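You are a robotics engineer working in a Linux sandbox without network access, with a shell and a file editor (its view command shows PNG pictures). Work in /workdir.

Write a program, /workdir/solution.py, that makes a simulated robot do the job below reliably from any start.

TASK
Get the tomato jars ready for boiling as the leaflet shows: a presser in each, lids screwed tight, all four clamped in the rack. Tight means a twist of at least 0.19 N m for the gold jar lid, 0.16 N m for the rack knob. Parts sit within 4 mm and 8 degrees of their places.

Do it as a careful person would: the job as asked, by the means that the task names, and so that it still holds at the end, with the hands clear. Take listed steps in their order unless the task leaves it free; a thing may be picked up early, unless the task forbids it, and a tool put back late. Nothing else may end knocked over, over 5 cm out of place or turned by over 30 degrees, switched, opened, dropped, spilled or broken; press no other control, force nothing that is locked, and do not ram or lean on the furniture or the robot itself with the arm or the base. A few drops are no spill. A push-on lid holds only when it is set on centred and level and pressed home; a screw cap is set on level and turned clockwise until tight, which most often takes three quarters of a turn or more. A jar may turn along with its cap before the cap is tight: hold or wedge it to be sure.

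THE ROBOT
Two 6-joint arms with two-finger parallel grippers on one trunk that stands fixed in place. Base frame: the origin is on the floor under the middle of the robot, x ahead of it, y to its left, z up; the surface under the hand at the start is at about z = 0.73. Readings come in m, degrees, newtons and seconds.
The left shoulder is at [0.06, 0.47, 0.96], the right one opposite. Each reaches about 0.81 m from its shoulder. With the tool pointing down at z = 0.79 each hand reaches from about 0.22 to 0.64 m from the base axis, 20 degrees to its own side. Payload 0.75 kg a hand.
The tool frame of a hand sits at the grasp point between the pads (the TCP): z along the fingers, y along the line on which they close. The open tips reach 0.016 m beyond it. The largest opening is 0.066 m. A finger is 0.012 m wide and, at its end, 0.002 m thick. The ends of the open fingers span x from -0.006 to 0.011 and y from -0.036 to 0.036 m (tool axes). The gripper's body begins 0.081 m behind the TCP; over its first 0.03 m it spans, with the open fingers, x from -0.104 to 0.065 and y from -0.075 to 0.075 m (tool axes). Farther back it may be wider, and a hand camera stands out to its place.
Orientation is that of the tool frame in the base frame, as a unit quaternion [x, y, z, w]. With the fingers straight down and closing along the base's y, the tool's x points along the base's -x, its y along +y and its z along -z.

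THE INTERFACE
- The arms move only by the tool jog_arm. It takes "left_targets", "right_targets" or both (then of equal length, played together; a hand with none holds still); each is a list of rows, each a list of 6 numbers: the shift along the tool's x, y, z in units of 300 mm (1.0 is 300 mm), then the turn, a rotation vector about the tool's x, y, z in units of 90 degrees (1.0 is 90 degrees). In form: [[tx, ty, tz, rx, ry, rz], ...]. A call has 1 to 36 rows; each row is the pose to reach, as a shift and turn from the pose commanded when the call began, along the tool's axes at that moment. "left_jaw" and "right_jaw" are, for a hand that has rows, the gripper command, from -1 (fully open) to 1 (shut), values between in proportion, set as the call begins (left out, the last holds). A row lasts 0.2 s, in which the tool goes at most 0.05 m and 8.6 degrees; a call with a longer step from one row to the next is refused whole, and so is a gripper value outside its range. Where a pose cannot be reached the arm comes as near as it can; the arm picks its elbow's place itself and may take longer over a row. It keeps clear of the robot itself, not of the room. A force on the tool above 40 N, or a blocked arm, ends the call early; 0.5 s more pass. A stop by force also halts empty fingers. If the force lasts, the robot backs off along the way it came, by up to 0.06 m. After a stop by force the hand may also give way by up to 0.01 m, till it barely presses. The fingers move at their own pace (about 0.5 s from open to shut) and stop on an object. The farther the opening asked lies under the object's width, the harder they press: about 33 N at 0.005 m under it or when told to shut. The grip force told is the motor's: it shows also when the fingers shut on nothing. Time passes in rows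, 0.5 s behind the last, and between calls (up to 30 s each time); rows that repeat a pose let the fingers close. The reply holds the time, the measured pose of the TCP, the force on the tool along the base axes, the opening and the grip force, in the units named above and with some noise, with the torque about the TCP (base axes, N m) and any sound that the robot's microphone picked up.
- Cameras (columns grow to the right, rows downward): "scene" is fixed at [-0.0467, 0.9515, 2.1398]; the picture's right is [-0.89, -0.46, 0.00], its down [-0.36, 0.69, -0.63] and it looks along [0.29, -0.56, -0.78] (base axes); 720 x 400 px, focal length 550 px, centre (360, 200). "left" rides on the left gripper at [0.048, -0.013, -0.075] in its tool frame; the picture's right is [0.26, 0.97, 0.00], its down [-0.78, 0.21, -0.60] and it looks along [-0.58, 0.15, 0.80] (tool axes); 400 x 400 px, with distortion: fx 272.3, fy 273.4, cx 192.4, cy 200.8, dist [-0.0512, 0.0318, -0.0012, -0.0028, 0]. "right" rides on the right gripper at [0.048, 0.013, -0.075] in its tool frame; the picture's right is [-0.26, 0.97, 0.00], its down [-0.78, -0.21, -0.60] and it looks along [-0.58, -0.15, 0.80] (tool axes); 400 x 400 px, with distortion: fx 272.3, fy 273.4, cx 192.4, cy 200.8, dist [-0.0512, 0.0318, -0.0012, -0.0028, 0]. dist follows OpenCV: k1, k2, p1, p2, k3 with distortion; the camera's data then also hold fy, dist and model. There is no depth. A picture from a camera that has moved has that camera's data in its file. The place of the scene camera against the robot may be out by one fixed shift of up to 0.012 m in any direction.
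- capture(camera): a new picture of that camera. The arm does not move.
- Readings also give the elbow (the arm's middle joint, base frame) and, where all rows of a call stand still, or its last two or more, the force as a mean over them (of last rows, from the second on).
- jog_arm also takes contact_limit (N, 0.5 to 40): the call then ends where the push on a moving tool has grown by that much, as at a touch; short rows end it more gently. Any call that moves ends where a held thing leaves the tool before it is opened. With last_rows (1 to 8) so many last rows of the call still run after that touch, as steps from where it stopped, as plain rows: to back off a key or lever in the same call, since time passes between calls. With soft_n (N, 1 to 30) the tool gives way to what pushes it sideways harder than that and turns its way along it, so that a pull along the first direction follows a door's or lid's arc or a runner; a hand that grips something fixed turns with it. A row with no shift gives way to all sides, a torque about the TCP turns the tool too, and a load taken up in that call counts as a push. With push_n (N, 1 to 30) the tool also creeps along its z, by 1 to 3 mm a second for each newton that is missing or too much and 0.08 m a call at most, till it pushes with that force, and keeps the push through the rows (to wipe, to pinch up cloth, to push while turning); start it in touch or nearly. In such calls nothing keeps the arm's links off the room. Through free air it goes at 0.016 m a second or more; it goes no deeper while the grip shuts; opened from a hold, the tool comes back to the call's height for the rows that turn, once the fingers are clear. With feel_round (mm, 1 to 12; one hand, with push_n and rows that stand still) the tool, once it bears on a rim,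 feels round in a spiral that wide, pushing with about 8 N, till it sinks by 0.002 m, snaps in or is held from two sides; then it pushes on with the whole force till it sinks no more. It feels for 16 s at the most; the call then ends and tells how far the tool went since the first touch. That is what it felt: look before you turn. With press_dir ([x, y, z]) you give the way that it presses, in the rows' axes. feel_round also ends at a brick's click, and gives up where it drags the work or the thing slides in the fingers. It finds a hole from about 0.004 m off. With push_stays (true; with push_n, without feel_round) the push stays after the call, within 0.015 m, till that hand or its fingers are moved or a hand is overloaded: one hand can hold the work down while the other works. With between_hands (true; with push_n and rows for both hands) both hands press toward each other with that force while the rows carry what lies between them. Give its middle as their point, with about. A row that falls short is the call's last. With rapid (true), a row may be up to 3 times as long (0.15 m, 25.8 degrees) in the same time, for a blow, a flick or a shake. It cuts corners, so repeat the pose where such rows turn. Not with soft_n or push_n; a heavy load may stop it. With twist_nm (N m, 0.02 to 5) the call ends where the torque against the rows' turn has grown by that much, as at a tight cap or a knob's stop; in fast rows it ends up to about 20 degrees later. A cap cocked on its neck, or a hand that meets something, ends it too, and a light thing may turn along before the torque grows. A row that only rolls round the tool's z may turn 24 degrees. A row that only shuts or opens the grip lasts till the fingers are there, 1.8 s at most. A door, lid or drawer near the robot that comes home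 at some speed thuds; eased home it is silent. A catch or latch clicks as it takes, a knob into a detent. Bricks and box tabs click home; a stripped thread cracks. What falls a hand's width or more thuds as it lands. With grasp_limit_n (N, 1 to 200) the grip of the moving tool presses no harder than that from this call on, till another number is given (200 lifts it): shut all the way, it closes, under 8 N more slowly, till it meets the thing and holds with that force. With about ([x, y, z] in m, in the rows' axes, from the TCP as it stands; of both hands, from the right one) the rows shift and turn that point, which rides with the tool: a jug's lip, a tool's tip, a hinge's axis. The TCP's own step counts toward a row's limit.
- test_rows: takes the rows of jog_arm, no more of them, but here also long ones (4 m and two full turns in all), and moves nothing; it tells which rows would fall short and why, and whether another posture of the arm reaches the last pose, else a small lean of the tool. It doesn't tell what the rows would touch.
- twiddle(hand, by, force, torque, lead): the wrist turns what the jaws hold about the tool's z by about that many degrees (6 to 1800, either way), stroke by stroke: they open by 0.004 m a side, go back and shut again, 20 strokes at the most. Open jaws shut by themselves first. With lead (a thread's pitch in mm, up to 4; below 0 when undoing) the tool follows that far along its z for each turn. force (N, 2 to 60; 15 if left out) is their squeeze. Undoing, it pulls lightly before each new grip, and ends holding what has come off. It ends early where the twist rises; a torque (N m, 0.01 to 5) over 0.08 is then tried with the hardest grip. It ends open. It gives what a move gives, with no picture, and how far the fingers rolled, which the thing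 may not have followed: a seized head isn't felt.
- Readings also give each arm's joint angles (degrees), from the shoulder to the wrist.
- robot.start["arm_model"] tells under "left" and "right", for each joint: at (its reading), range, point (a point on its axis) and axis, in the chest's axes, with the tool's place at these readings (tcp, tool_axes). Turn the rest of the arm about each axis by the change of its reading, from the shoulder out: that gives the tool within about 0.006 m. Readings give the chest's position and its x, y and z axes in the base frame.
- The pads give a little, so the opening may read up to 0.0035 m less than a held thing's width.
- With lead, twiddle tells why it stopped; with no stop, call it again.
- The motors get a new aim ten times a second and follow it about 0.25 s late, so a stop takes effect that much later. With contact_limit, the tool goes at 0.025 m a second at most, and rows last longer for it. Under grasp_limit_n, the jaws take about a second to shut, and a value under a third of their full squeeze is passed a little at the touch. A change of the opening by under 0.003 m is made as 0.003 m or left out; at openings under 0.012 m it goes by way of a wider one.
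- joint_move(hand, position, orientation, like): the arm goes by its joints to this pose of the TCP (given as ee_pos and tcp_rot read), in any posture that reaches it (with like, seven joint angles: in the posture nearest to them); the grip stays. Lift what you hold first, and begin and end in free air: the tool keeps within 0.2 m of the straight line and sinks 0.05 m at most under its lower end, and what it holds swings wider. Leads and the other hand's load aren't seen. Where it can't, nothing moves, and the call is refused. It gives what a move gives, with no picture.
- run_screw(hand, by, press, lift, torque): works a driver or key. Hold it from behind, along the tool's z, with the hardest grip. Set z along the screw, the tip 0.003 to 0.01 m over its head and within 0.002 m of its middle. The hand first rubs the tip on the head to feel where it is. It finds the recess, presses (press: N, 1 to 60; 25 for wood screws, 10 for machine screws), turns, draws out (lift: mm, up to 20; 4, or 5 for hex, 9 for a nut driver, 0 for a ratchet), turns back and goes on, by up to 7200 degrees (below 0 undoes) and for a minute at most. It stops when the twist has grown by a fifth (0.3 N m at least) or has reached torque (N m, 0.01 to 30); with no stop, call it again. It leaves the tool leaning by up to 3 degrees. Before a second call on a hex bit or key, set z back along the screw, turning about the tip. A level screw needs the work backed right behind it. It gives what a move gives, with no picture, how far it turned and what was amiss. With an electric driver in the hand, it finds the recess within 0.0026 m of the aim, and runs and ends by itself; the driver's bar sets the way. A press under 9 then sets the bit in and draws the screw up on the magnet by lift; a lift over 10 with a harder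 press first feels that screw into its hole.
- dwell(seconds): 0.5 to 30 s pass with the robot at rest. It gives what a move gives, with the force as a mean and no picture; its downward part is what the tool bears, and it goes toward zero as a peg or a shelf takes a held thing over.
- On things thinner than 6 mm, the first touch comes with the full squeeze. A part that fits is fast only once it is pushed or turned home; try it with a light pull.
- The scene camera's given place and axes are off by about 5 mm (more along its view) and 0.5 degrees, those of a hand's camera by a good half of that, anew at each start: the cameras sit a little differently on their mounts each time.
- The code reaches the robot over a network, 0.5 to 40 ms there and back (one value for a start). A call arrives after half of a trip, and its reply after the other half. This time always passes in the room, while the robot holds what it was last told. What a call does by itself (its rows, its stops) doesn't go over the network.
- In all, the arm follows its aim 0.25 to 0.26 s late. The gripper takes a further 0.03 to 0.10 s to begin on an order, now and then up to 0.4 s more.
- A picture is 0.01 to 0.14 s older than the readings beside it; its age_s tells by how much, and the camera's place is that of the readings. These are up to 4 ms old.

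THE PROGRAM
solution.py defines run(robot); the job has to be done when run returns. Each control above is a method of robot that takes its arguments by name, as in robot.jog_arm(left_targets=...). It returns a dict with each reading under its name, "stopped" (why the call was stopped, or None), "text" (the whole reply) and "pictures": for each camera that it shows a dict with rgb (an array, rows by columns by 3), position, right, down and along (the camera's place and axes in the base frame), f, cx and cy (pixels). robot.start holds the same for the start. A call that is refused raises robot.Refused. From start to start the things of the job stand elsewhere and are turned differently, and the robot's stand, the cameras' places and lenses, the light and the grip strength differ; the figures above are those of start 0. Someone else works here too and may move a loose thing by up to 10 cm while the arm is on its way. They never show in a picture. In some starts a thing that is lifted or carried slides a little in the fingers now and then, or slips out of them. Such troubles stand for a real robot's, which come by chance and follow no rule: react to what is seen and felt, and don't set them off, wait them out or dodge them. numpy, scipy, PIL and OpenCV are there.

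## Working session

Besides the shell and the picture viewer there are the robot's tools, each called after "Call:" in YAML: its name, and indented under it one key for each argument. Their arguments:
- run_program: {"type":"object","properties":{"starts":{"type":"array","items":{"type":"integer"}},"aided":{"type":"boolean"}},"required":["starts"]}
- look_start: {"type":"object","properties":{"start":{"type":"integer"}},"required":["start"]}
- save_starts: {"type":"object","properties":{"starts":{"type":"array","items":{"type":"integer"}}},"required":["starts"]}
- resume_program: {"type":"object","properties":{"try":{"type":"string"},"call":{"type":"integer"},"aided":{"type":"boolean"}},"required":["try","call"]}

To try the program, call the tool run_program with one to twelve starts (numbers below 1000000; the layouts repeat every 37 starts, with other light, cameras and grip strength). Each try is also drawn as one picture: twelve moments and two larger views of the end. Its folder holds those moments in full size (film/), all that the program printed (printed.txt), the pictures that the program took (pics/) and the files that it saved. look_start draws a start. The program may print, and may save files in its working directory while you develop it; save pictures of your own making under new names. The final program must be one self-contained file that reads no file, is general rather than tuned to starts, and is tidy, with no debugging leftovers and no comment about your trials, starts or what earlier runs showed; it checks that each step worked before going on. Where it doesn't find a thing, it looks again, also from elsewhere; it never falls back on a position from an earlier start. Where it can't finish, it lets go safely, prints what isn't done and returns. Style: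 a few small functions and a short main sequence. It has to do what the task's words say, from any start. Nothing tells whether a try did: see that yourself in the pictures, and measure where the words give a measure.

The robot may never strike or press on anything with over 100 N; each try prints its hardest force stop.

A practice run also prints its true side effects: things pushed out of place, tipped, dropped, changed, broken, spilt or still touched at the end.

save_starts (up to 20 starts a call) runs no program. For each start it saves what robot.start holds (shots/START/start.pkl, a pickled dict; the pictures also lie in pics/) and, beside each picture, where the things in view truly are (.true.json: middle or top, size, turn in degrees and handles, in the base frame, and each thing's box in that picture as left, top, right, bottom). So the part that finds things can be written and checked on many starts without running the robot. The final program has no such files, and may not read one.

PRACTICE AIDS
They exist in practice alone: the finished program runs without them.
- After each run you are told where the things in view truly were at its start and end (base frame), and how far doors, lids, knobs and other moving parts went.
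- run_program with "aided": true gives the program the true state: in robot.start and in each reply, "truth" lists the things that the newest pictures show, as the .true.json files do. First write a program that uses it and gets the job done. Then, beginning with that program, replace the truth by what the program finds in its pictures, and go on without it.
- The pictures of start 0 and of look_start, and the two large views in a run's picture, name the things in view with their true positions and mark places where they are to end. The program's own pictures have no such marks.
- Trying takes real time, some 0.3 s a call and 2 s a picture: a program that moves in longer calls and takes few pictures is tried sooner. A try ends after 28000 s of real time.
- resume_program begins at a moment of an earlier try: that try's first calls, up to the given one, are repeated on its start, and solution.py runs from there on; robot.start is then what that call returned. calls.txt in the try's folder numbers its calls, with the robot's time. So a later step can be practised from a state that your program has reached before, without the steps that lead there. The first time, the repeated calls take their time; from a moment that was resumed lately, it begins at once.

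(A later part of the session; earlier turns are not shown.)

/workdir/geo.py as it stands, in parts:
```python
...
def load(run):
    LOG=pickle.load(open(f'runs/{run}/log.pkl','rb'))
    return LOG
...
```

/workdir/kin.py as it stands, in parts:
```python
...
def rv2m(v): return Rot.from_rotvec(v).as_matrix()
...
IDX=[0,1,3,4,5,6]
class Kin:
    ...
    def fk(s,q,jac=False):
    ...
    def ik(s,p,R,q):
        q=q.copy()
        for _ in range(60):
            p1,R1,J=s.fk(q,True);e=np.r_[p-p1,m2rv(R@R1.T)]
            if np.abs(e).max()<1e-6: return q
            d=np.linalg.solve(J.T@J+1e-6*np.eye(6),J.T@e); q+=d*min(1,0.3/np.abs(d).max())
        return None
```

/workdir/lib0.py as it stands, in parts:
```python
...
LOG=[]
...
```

```bash
cd /workdir; (python3 rackfit.py 005_start7 005_start9 > v/f1.txt &  python3 rackfit.py 005_start0 005_start3 > v/f2.txt; wait)
cat > mot.py <<'E'
from geo import *
from kin import *
np.set_printoptions(precision=2,suppress=True,linewidth=200)
import sys
for run,st in(('005_start7',7),('005_start9',9),('005_start0',0),('005_start3',3)):
    S=pickle.load(open(f'shots/{st}/start.pkl','rb'));LOG=load(run)
    for n in('right','left'):
        K=Kin(S,n);rows=[];qp=None
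        for r in LOG:
            if 'cmd' not in r or r['cmd'][0]!=n: continue
            q=np.radians(np.array(r[n+'_joint angles'])[IDX])
            p=np.array(r[n+'_ee_pos']);R=Rot.from_quat(r[n+'_tcp_rot']).as_matrix()
            q=K.ik(p,R,q); qc=K.ik(r['cmd'][1],r['cmd'][2],q)
            J=K.fk(q,True)[2]
            tau=J.T@np.r_[r[n+'_mean force'],r[n+'_torque']]
            if qp is not None: rows.append(np.r_[np.degrees(qc-q),np.degrees(q-qp),tau,np.degrees(q)])
            qp=q
        A=np.array(rows)
        print(run,n)
        for j in range(6):
            e,d,t=A[:,j],A[:,6+j],A[:,12+j]
            s=''
            for nm,m in(('big+',d>3),('sm+',(d>0.15)&(d<3)),('sm-',(d<-0.15)&(d>-3)),('big-',d<-3)):
                if m.sum(): s+=f' {nm} n{m.sum():2d} e {e[m].mean():5.2f}+-{e[m].std():.2f} t {t[m].mean():5.2f}+-{t[m].std():.2f} |'
            k=np.polyfit(t,e,1)
            print('  j',j,s,'e/t %.3f res %.2f'%(k[0],np.std(e-np.polyval(k,t))))
E
python3 mot.py
```

```text
005_start7 right
  j 0  big+ n 6 e  0.19+-0.14 t -0.23+-0.43 | sm+ n15 e  0.27+-0.22 t -0.23+-0.41 | sm- n 9 e -0.29+-0.10 t  0.43+-0.47 | big- n 5 e -0.12+-0.26 t  0.24+-0.14 | e/t -0.361 res 0.22
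  j 1  big+ n 4 e -0.13+-0.59 t  1.29+-0.45 | sm+ n14 e -0.16+-0.39 t  0.36+-1.22 | sm- n11 e -1.24+-0.80 t  0.13+-1.05 | big- n 7 e -0.93+-0.63 t  0.09+-0.76 | e/t 0.019 res 0.76
  j 2  big+ n11 e  1.30+-0.65 t -3.20+-0.94 | sm+ n12 e  1.43+-0.67 t -2.46+-0.79 | sm- n15 e  0.49+-0.55 t  3.41+-0.88 | big- n 5 e  0.35+-0.72 t  3.87+-0.52 | e/t -0.116 res 0.67
  j 3  big+ n 4 e  0.06+-0.32 t  0.24+-0.07 | sm+ n 8 e -0.06+-0.28 t  0.30+-0.23 | sm- n 9 e -0.22+-0.17 t -0.19+-0.17 | big- n 7 e -0.27+-0.20 t -0.00+-0.17 | e/t 0.215 res 0.24
  j 4  big+ n 6 e -1.65+-0.34 t  1.79+-1.13 | sm+ n13 e -1.66+-0.24 t  0.53+-2.07 | sm- n19 e -1.89+-0.34 t -1.28+-1.42 | big- n 8 e -1.77+-0.31 t -1.63+-0.84 | e/t 0.010 res 0.33
  j 5  big+ n 6 e  0.88+-0.29 t -0.10+-0.03 | sm+ n13 e  0.66+-0.24 t -0.08+-0.03 | sm- n13 e  0.07+-0.37 t  0.07+-0.02 | big- n 8 e  0.05+-0.35 t  0.09+-0.04 | e/t -3.474 res 0.36
005_start7 left
  j 0  big+ n 3 e  0.02+-0.23 t -0.73+-0.49 | sm+ n 9 e  0.27+-0.28 t -0.28+-0.20 | sm- n12 e -0.23+-0.07 t  0.27+-0.44 | big- n 5 e -0.11+-0.14 t  0.02+-0.25 | e/t -0.214 res 0.25
  j 1  big+ n 6 e -1.16+-0.87 t  2.05+-0.32 | sm+ n13 e -0.69+-0.87 t  0.67+-1.11 | sm- n11 e -1.66+-0.63 t  0.38+-1.43 | big- n 8 e -1.48+-0.45 t  0.21+-0.79 | e/t 0.130 res 0.71
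  j 2  big+ n11 e  1.42+-0.73 t -2.96+-2.54 | sm+ n17 e  1.58+-1.01 t -3.21+-1.45 | sm- n12 e  0.97+-0.76 t  2.63+-1.66 | big- n 9 e  1.41+-1.73 t  4.27+-0.23 | e/t -0.037 res 1.01
  j 3  big+ n 5 e  0.01+-0.09 t -0.05+-0.11 | sm+ n 7 e -0.18+-0.13 t  0.18+-0.06 | sm- n 4 e -0.19+-0.25 t -0.10+-0.12 | big- n 3 e -0.23+-0.12 t  0.07+-0.16 | e/t -0.018 res 0.15
  j 4  big+ n 7 e -2.20+-1.08 t  3.61+-0.41 | sm+ n17 e -1.80+-0.45 t  1.00+-2.05 | sm- n22 e -1.90+-0.51 t -1.55+-1.85 | big- n 6 e -1.83+-0.42 t -3.05+-0.86 | e/t -0.022 res 0.55
  j 5  big+ n 5 e  1.05+-0.19 t -0.12+-0.03 | sm+ n11 e  0.72+-0.36 t -0.11+-0.02 | sm- n14 e  0.04+-0.25 t  0.12+-0.03 | big- n 5 e  0.14+-0.28 t  0.12+-0.02 | e/t -3.172 res 0.29
005_start9 right
  j 0  big+ n 6 e  0.09+-0.19 t  0.05+-0.74 | sm+ n 9 e  0.30+-0.09 t -0.21+-0.64 | sm- n12 e -0.28+-0.16 t  0.62+-0.51 | big- n 4 e -0.15+-0.15 t  0.02+-0.31 | e/t -0.146 res 0.26
  j 1  big+ n 7 e -0.87+-0.59 t  2.05+-0.24 | sm+ n 9 e -1.11+-0.71 t  1.63+-1.57 | sm- n21 e -1.92+-0.33 t -0.64+-0.42 | big- n 7 e -1.94+-0.23 t -0.71+-0.31 | e/t 0.157 res 0.62
  j 2  big+ n12 e  2.07+-0.28 t -4.36+-0.40 | sm+ n24 e  2.13+-0.68 t -3.58+-1.69 | sm- n 7 e  2.42+-1.21 t  4.46+-0.93 | big- n 8 e  1.59+-1.03 t  4.67+-0.14 | e/t -0.039 res 0.81
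  j 3  big+ n 4 e  0.01+-0.12 t  0.13+-0.08 | sm+ n 9 e -0.12+-0.25 t  0.06+-0.06 | sm- n 8 e -0.48+-0.27 t -0.18+-0.06 | big- n 6 e -0.64+-0.15 t -0.00+-0.25 | e/t 0.510 res 0.30
  j 4  big+ n 6 e -2.19+-0.67 t  3.57+-0.29 | sm+ n11 e -2.58+-0.64 t  2.15+-2.36 | sm- n26 e -2.35+-0.35 t -2.23+-1.85 | big- n 7 e -2.34+-0.27 t -3.45+-0.60 | e/t -0.018 res 0.51
  j 5  big+ n 8 e  1.14+-0.37 t -0.08+-0.02 | sm+ n21 e  0.94+-0.43 t -0.09+-0.03 | sm- n10 e  0.41+-0.44 t  0.08+-0.02 | big- n 4 e  0.16+-0.17 t  0.08+-0.02 | e/t -2.517 res 0.47
005_start9 left
  j 0  big+ n 4 e  0.29+-0.08 t  0.05+-0.42 | sm+ n18 e  0.33+-0.09 t -0.16+-0.40 | sm- n10 e -0.30+-0.13 t  0.21+-0.48 | big- n 6 e -0.08+-0.11 t -0.02+-0.36 | e/t -0.148 res 0.29
  j 1  big+ n 7 e -1.09+-0.63 t  2.02+-0.25 | sm+ n19 e -0.76+-0.43 t  1.04+-1.23 | sm- n 7 e -2.00+-0.68 t -0.27+-1.05 | big- n 5 e -1.57+-0.40 t -0.22+-0.18 | e/t 0.261 res 0.63
  j 2  big+ n 8 e  0.77+-0.41 t -3.02+-1.95 | sm+ n14 e  1.45+-0.73 t -3.23+-1.15 | sm- n 9 e  0.37+-0.25 t  3.68+-1.02 | big- n14 e  0.95+-0.92 t  4.50+-0.36 | e/t -0.090 res 0.71
  j 3  big+ n 6 e  0.17+-0.11 t -0.00+-0.14 | sm- n 5 e  0.01+-0.23 t -0.16+-0.21 | big- n 6 e -0.10+-0.22 t  0.02+-0.21 | e/t -0.063 res 0.21
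  j 4  big+ n 8 e -1.70+-0.50 t  3.38+-0.57 | sm+ n16 e -1.46+-0.15 t  2.19+-2.00 | sm- n19 e -1.50+-0.33 t -1.11+-2.34 | big- n 6 e -1.42+-0.08 t -2.00+-1.71 | e/t -0.011 res 0.31
  j 5  big+ n 5 e  0.19+-0.27 t -0.12+-0.03 | sm+ n19 e  0.49+-0.39 t -0.12+-0.02 | sm- n 8 e -0.19+-0.31 t  0.10+-0.06 | big- n 6 e -0.27+-0.24 t  0.14+-0.03 | e/t -2.861 res 0.37
005_start0 right
  j 0  big+ n 6 e  0.29+-0.18 t -0.47+-0.55 | sm+ n12 e  0.31+-0.08 t -0.68+-0.31 | sm- n10 e -0.32+-0.09 t  0.26+-0.40 | big- n 6 e -0.28+-0.13 t  0.35+-0.22 | e/t -0.361 res 0.23
  j 1  big+ n 6 e -0.72+-0.64 t  1.44+-0.39 | sm+ n17 e -0.39+-0.32 t  1.31+-0.36 | sm- n 9 e -1.83+-0.96 t -0.37+-1.15 | big- n 6 e -1.30+-0.26 t  0.02+-0.21 | e/t 0.331 res 0.62
  j 2  big+ n 8 e  1.79+-0.83 t -3.88+-0.88 | sm+ n15 e  1.47+-0.62 t -3.12+-0.89 | sm- n20 e  0.54+-0.46 t  4.00+-0.47 | big- n 8 e  0.93+-0.94 t  4.12+-0.35 | e/t -0.126 res 0.61
  j 3  big+ n 6 e -0.03+-0.22 t  0.02+-0.16 | sm+ n 6 e -0.36+-0.20 t  0.18+-0.17 | sm- n 8 e -0.46+-0.26 t -0.10+-0.16 | big- n 3 e -0.69+-0.51 t -0.11+-0.08 | e/t 0.266 res 0.28
  j 4  big+ n 6 e -1.72+-0.55 t  2.81+-0.45 | sm+ n21 e -1.53+-0.22 t  1.63+-1.76 | sm- n13 e -1.89+-0.29 t -1.56+-2.05 | big- n 7 e -1.93+-0.34 t -2.58+-0.99 | e/t 0.047 res 0.33
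  j 5  big+ n 7 e  1.06+-0.34 t -0.12+-0.03 | sm+ n10 e  1.02+-0.09 t -0.11+-0.02 | sm- n11 e  0.48+-0.46 t  0.10+-0.04 | big- n 6 e  0.18+-0.43 t  0.12+-0.05 | e/t -3.269 res 0.36
005_start0 left
  j 0  big+ n 6 e  0.22+-0.13 t -0.20+-0.34 | sm+ n 5 e  0.27+-0.10 t -0.46+-0.27 | sm- n 9 e -0.27+-0.11 t  0.29+-0.26 | big- n 5 e -0.14+-0.12 t  0.05+-0.20 | e/t -0.461 res 0.17
  j 1  big+ n 7 e -0.92+-0.55 t  1.86+-0.66 | sm+ n11 e -0.72+-0.41 t  0.87+-1.71 | sm- n17 e -1.85+-0.59 t  0.42+-1.25 | big- n 6 e -1.64+-0.39 t -0.18+-0.47 | e/t 0.028 res 0.70
  j 2  big+ n 9 e  1.71+-0.60 t -3.46+-1.00 | sm+ n12 e  1.71+-0.54 t -2.61+-1.58 | sm- n11 e  0.83+-0.28 t  3.10+-1.45 | big- n10 e  1.72+-0.86 t  4.38+-0.44 | e/t -0.019 res 0.76
  j 3  big+ n 5 e  0.05+-0.17 t  0.06+-0.10 | sm+ n 3 e  0.02+-0.16 t  0.12+-0.02 | sm- n 3 e -0.03+-0.23 t -0.09+-0.09 | big- n 5 e -0.22+-0.22 t -0.11+-0.12 | e/t 0.412 res 0.22
  j 4  big+ n 8 e -2.24+-0.60 t  3.20+-1.34 | sm+ n19 e -1.97+-0.32 t  1.09+-2.38 | sm- n15 e -2.18+-0.35 t -0.74+-2.37 | big- n 9 e -1.95+-0.42 t -2.61+-1.20 | e/t -0.051 res 0.41
  j 5  big+ n10 e  0.66+-0.31 t -0.09+-0.02 | sm+ n10 e  0.50+-0.25 t -0.08+-0.03 | sm- n 9 e -0.06+-0.25 t  0.09+-0.03 | big- n 3 e -0.17+-0.19 t  0.11+-0.03 | e/t -3.154 res 0.32
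005_start3 right
  j 0  big+ n 6 e  0.03+-0.11 t -0.47+-0.39 | sm+ n 6 e  0.18+-0.05 t -0.64+-0.87 | sm- n10 e -0.28+-0.07 t -0.12+-0.46 | big- n 7 e -0.17+-0.08 t  0.57+-0.37 | e/t -0.149 res 0.18
  j 1  big+ n 8 e -0.52+-0.30 t  1.87+-0.58 | sm+ n13 e -0.55+-0.45 t  1.99+-0.64 | sm- n 4 e -1.75+-0.24 t -0.43+-0.42 | big- n 6 e -1.58+-0.71 t -0.22+-0.94 | e/t 0.251 res 0.58
  j 2  big+ n 8 e  1.10+-0.73 t -1.99+-3.29 | sm+ n 8 e  1.36+-0.35 t -4.13+-0.40 | sm- n22 e  0.70+-0.71 t  4.26+-1.07 | big- n 9 e  0.81+-0.56 t  4.77+-0.68 | e/t -0.078 res 0.63
  j 3  big+ n 7 e -0.04+-0.34 t -0.07+-0.10 | sm+ n 8 e -0.28+-0.30 t  0.15+-0.15 | sm- n 3 e -0.09+-0.11 t -0.05+-0.16 | big- n 4 e -0.41+-0.13 t  0.15+-0.18 | e/t -0.577 res 0.27
  j 4  big+ n 5 e -1.50+-0.27 t  3.71+-0.60 | sm+ n22 e -1.70+-0.38 t  2.63+-1.78 | sm- n 9 e -1.65+-0.25 t -1.94+-2.28 | big- n 9 e -1.60+-0.35 t -1.16+-2.70 | e/t 0.005 res 0.38
  j 5  big+ n 6 e  1.04+-0.18 t -0.12+-0.01 | sm+ n 8 e  0.64+-0.37 t -0.10+-0.07 | sm- n16 e  0.25+-0.45 t  0.09+-0.06 | big- n 7 e  0.04+-0.40 t  0.10+-0.04 | e/t -3.662 res 0.37
005_start3 left
  j 0  big+ n 6 e  0.15+-0.09 t -0.43+-0.50 | sm+ n12 e  0.27+-0.08 t -0.26+-0.38 | sm- n12 e -0.19+-0.05 t  0.22+-0.33 | big- n 6 e -0.05+-0.10 t  0.16+-0.31 | e/t -0.254 res 0.18
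  j 1  big+ n 9 e -0.32+-0.43 t  1.49+-0.53 | sm+ n13 e -0.32+-0.43 t  0.94+-0.89 | sm- n 8 e -1.54+-0.24 t -0.19+-0.34 | big- n 5 e -1.46+-0.24 t -0.04+-0.10 | e/t 0.140 res 0.59
  j 2  big+ n 8 e  1.04+-0.17 t -3.57+-0.46 | sm+ n 9 e  1.27+-0.70 t -2.91+-0.79 | sm- n21 e  0.43+-0.63 t  3.69+-0.75 | big- n 8 e  0.44+-0.80 t  4.13+-0.34 | e/t -0.086 res 0.60
  j 3  big+ n 8 e  0.02+-0.09 t  0.03+-0.11 | sm+ n 5 e -0.14+-0.27 t  0.17+-0.06 | sm- n 6 e -0.30+-0.15 t -0.14+-0.18 | big- n 5 e -0.35+-0.19 t  0.09+-0.16 | e/t 0.185 res 0.20
  j 4  big+ n 7 e -1.36+-0.44 t  3.13+-0.52 | sm+ n18 e -1.31+-0.37 t  2.32+-1.66 | sm- n16 e -1.44+-0.29 t -1.33+-1.56 | big- n 5 e -1.26+-0.20 t -1.52+-2.05 | e/t -0.006 res 0.32
  j 5  big+ n 7 e  0.62+-0.29 t -0.10+-0.04 | sm+ n13 e  0.62+-0.21 t -0.09+-0.02 | sm- n11 e -0.04+-0.30 t  0.10+-0.02 | big- n 6 e -0.07+-0.17 t  0.06+-0.01 | e/t -3.168 res 0.29
```

```bash
cd /workdir; cat > mot2.py <<'E'
from geo import *
from kin import *
from scipy.optimize import least_squares
np.set_printoptions(precision=2,suppress=True,linewidth=220)
DOWN=np.diag([-1.,1,-1])
def feats(K,q):
    p,R,J=K.fk(q,True)
    # lever arms (dz/dq) of elbow, wrist, tcp, and a point along tool x
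    out=np.zeros((6,4))
    A=J[3:].T
    w=p-0.2*R[:,2]
    sh=K.pt[1]
    # elbow
    Rr=rv2m(K.ax[0]*(q[0]-K.q0[0]))@rv2m(K.ax[1]*(q[1]-K.q0[1]));el=sh+Rr@(K.pt[2]-sh)
    P=[sh,sh,el,w,w,w]
    for j in range(1,6):
        out[j,0]=np.cross(A[j],el-P[j])[2] if j<2 else 0
        out[j,1]=np.cross(A[j],w-P[j])[2] if j<3 else 0
        out[j,2]=np.cross(A[j],R[:,2])[2]*0.2
        out[j,3]=np.cross(A[j],R[:,0])[2]*0.2
    return out
if __name__=='__main__':
  for run,st in(('005_start7',7),('005_start9',9),('005_start0',0),('005_start3',3)):
    S=pickle.load(open(f'shots/{st}/start.pkl','rb'));LOG=load(run)
    for n in('right','left'):
        K=Kin(S,n);D=[]
        p0=np.array(S[n+'_ee_pos'])
        for r in LOG:
            if 'cmd' not in r or r['cmd'][0]!=n: continue
            q=np.radians(np.array(r[n+'_joint angles'])[IDX])
            p=np.array(r[n+'_ee_pos']);R=Rot.from_quat(r[n+'_tcp_rot']).as_matrix()
            q=K.ik(p,R,q); qc=K.ik(r['cmd'][1],r['cmd'][2],q);J=K.fk(qc,True)[2]
            D.append((q,qc,np.linalg.inv(J),r['cmd'][1],feats(K,q),J))
        Q=np.array([d[0] for d in D]);QC=np.array([d[1] for d in D]);JI=np.array([d[2] for d in D]);CP=np.array([d[3] for d in D]);FE=np.array([d[4] for d in D]);JJ=np.array([d[5] for d in D])
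        def pred(x):
            tw=np.c_[x[:3]*1e-3+np.cross(np.radians(x[3:6]),CP-p0),np.tile(np.radians(x[3:6]),(len(CP),1))]
            qc=QC+np.einsum('nij,nj->ni',JI,tw)
            f=np.radians(x[6:12]);g=x[12:]
            Gm=np.array([[0,0,0,0],[g[0],g[1],g[2],0],[0,g[3],g[4],0],[0,0,g[5],g[6]],[0,0,g[7],g[8]],[0,0,0,g[9]]])
            c=qc-np.radians((FE*Gm).sum(2))
            return np.clip(Q[:-1],c[1:]-f,c[1:]+f)
        small=np.abs(np.diff(QC,axis=0)).max(1)<np.radians(12)
        def res(x): return np.r_[np.degrees(pred(x)-Q[1:])[small].ravel(),x[12:]*0.003]
        r=least_squares(res,np.r_[np.zeros(6),[.3]*6,np.zeros(10)],loss='soft_l1',f_scale=0.05)
        e=pred(r.x)-Q[1:];ep=np.einsum('nij,nj->ni',JJ[1:],e)
        print(run,n,'init',r.x[:6],'f',r.x[6:12],'g',r.x[12:]);print('    res small',np.degrees(e[small]).std(0),ep[small,:3].std(0)*1000,'big',np.degrees(e[~small]).std(0),ep[~small,:3].std(0)*1000)
E
python3 mot2.py
```

```text
005_start7 right init [-0.48 -0.34  7.3  -0.3   0.24  0.25] f [0.36 0.66 0.55 0.14 0.16 0.3 ] g [ 0.07  2.53  3.37 -0.15  9.23 -1.22 -0.16 -4.83 -0.33  0.1 ]
    res small [0.08 0.18 0.19 0.1  0.19 0.16] [0.55 0.62 1.23] big [0.3  0.35 0.32 0.22 0.32 0.32] [1.49 1.06 2.3 ]
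005_start7 left init [ 1.07  0.95 11.44  0.37 -0.3  -0.35] f [0.31 0.82 0.54 0.6  0.26 0.43] g [-4.33  5.01 -3.5  -0.07  8.57 -3.01 -6.89 -3.5   0.5  -7.63]
    res small [0.1  0.29 0.6  0.08 0.4  0.11] [0.9  0.81 1.67] big [0.3  0.67 1.07 0.8  0.61 0.28] [2.15 2.12 2.9 ]
005_start9 right init [ 0.22  4.03 14.37  1.05  0.17  0.28] f [0.35 0.89 0.74 0.97 0.36 0.25] g [  2.46   1.66   0.04   4.19  -3.7  -12.13   1.68   7.43   0.54  -3.29]
    res small [0.08 0.17 0.43 0.13 0.34 0.15] [0.8  0.8  1.47] big [0.25 0.42 0.78 0.58 0.49 0.2 ] [2.3  2.02 0.96]
005_start9 left init [ 1.34 -1.22  7.81 -0.16 -0.12 -0.03] f [0.35 0.69 0.56 0.19 0.1  0.46] g [  6.51  -0.24  15.94   2.84 -10.53   5.58   0.59  12.58   0.45  -0.31]
    res small [0.09 0.17 0.33 0.07 0.21 0.18] [0.75 0.79 1.36] big [0.2  0.32 0.74 0.21 0.35 0.35] [1.6  1.73 1.67]
005_start0 right init [ 1.86  2.35 13.11  0.49 -0.44  0.34] f [0.35 0.68 0.55 0.14 0.16 0.39] g [-4.69  4.9  -2.41  4.2  -5.47  6.02 -0.22  6.83  2.    3.23]
    res small [0.06 0.09 0.14 0.08 0.12 0.14] [0.46 0.5  0.75] big [0.18 0.09 0.18 0.11 0.2  0.18] [1.12 1.26 0.55]
005_start0 left init [ 1.72 -1.75 11.74 -0.34 -0.27 -0.15] f [0.31 0.73 0.46 0.19 0.22 0.31] g [-3.67  4.77 -5.72  2.02  3.71  4.06 -0.59  1.54 -0.98  2.04]
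    res small [0.06 0.16 0.26 0.08 0.27 0.1 ] [0.54 0.54 0.87] big [0.17 0.22 0.45 0.18 0.39 0.15] [1.29 1.2  1.3 ]
005_start3 right init [-0.09  0.2   4.91 -0.6   0.61  0.32] f [0.28 0.76 0.46 0.36 0.1  0.53] g [ 2.    0.91  1.59  0.54  3.47  0.78  0.16 -4.41 -0.81  4.  ]
    res small [0.06 0.1  0.22 0.08 0.21 0.13] [0.46 0.49 0.83] big [0.21 0.34 0.43 0.32 0.27 0.24] [1.24 1.24 2.03]
005_start3 left init [ 0.73  0.07 11.24 -0.26 -0.25 -0.17] f [0.27 0.8  0.46 0.16 0.13 0.33] g [ 1.89  2.17  2.49  2.    3.39  1.26 -0.8  -4.97  0.25  0.33]
    res small [0.07 0.11 0.19 0.06 0.16 0.11] [0.56 0.52 0.66] big [0.16 0.12 0.2  0.17 0.16 0.19] [1.23 1.01 0.74]
```

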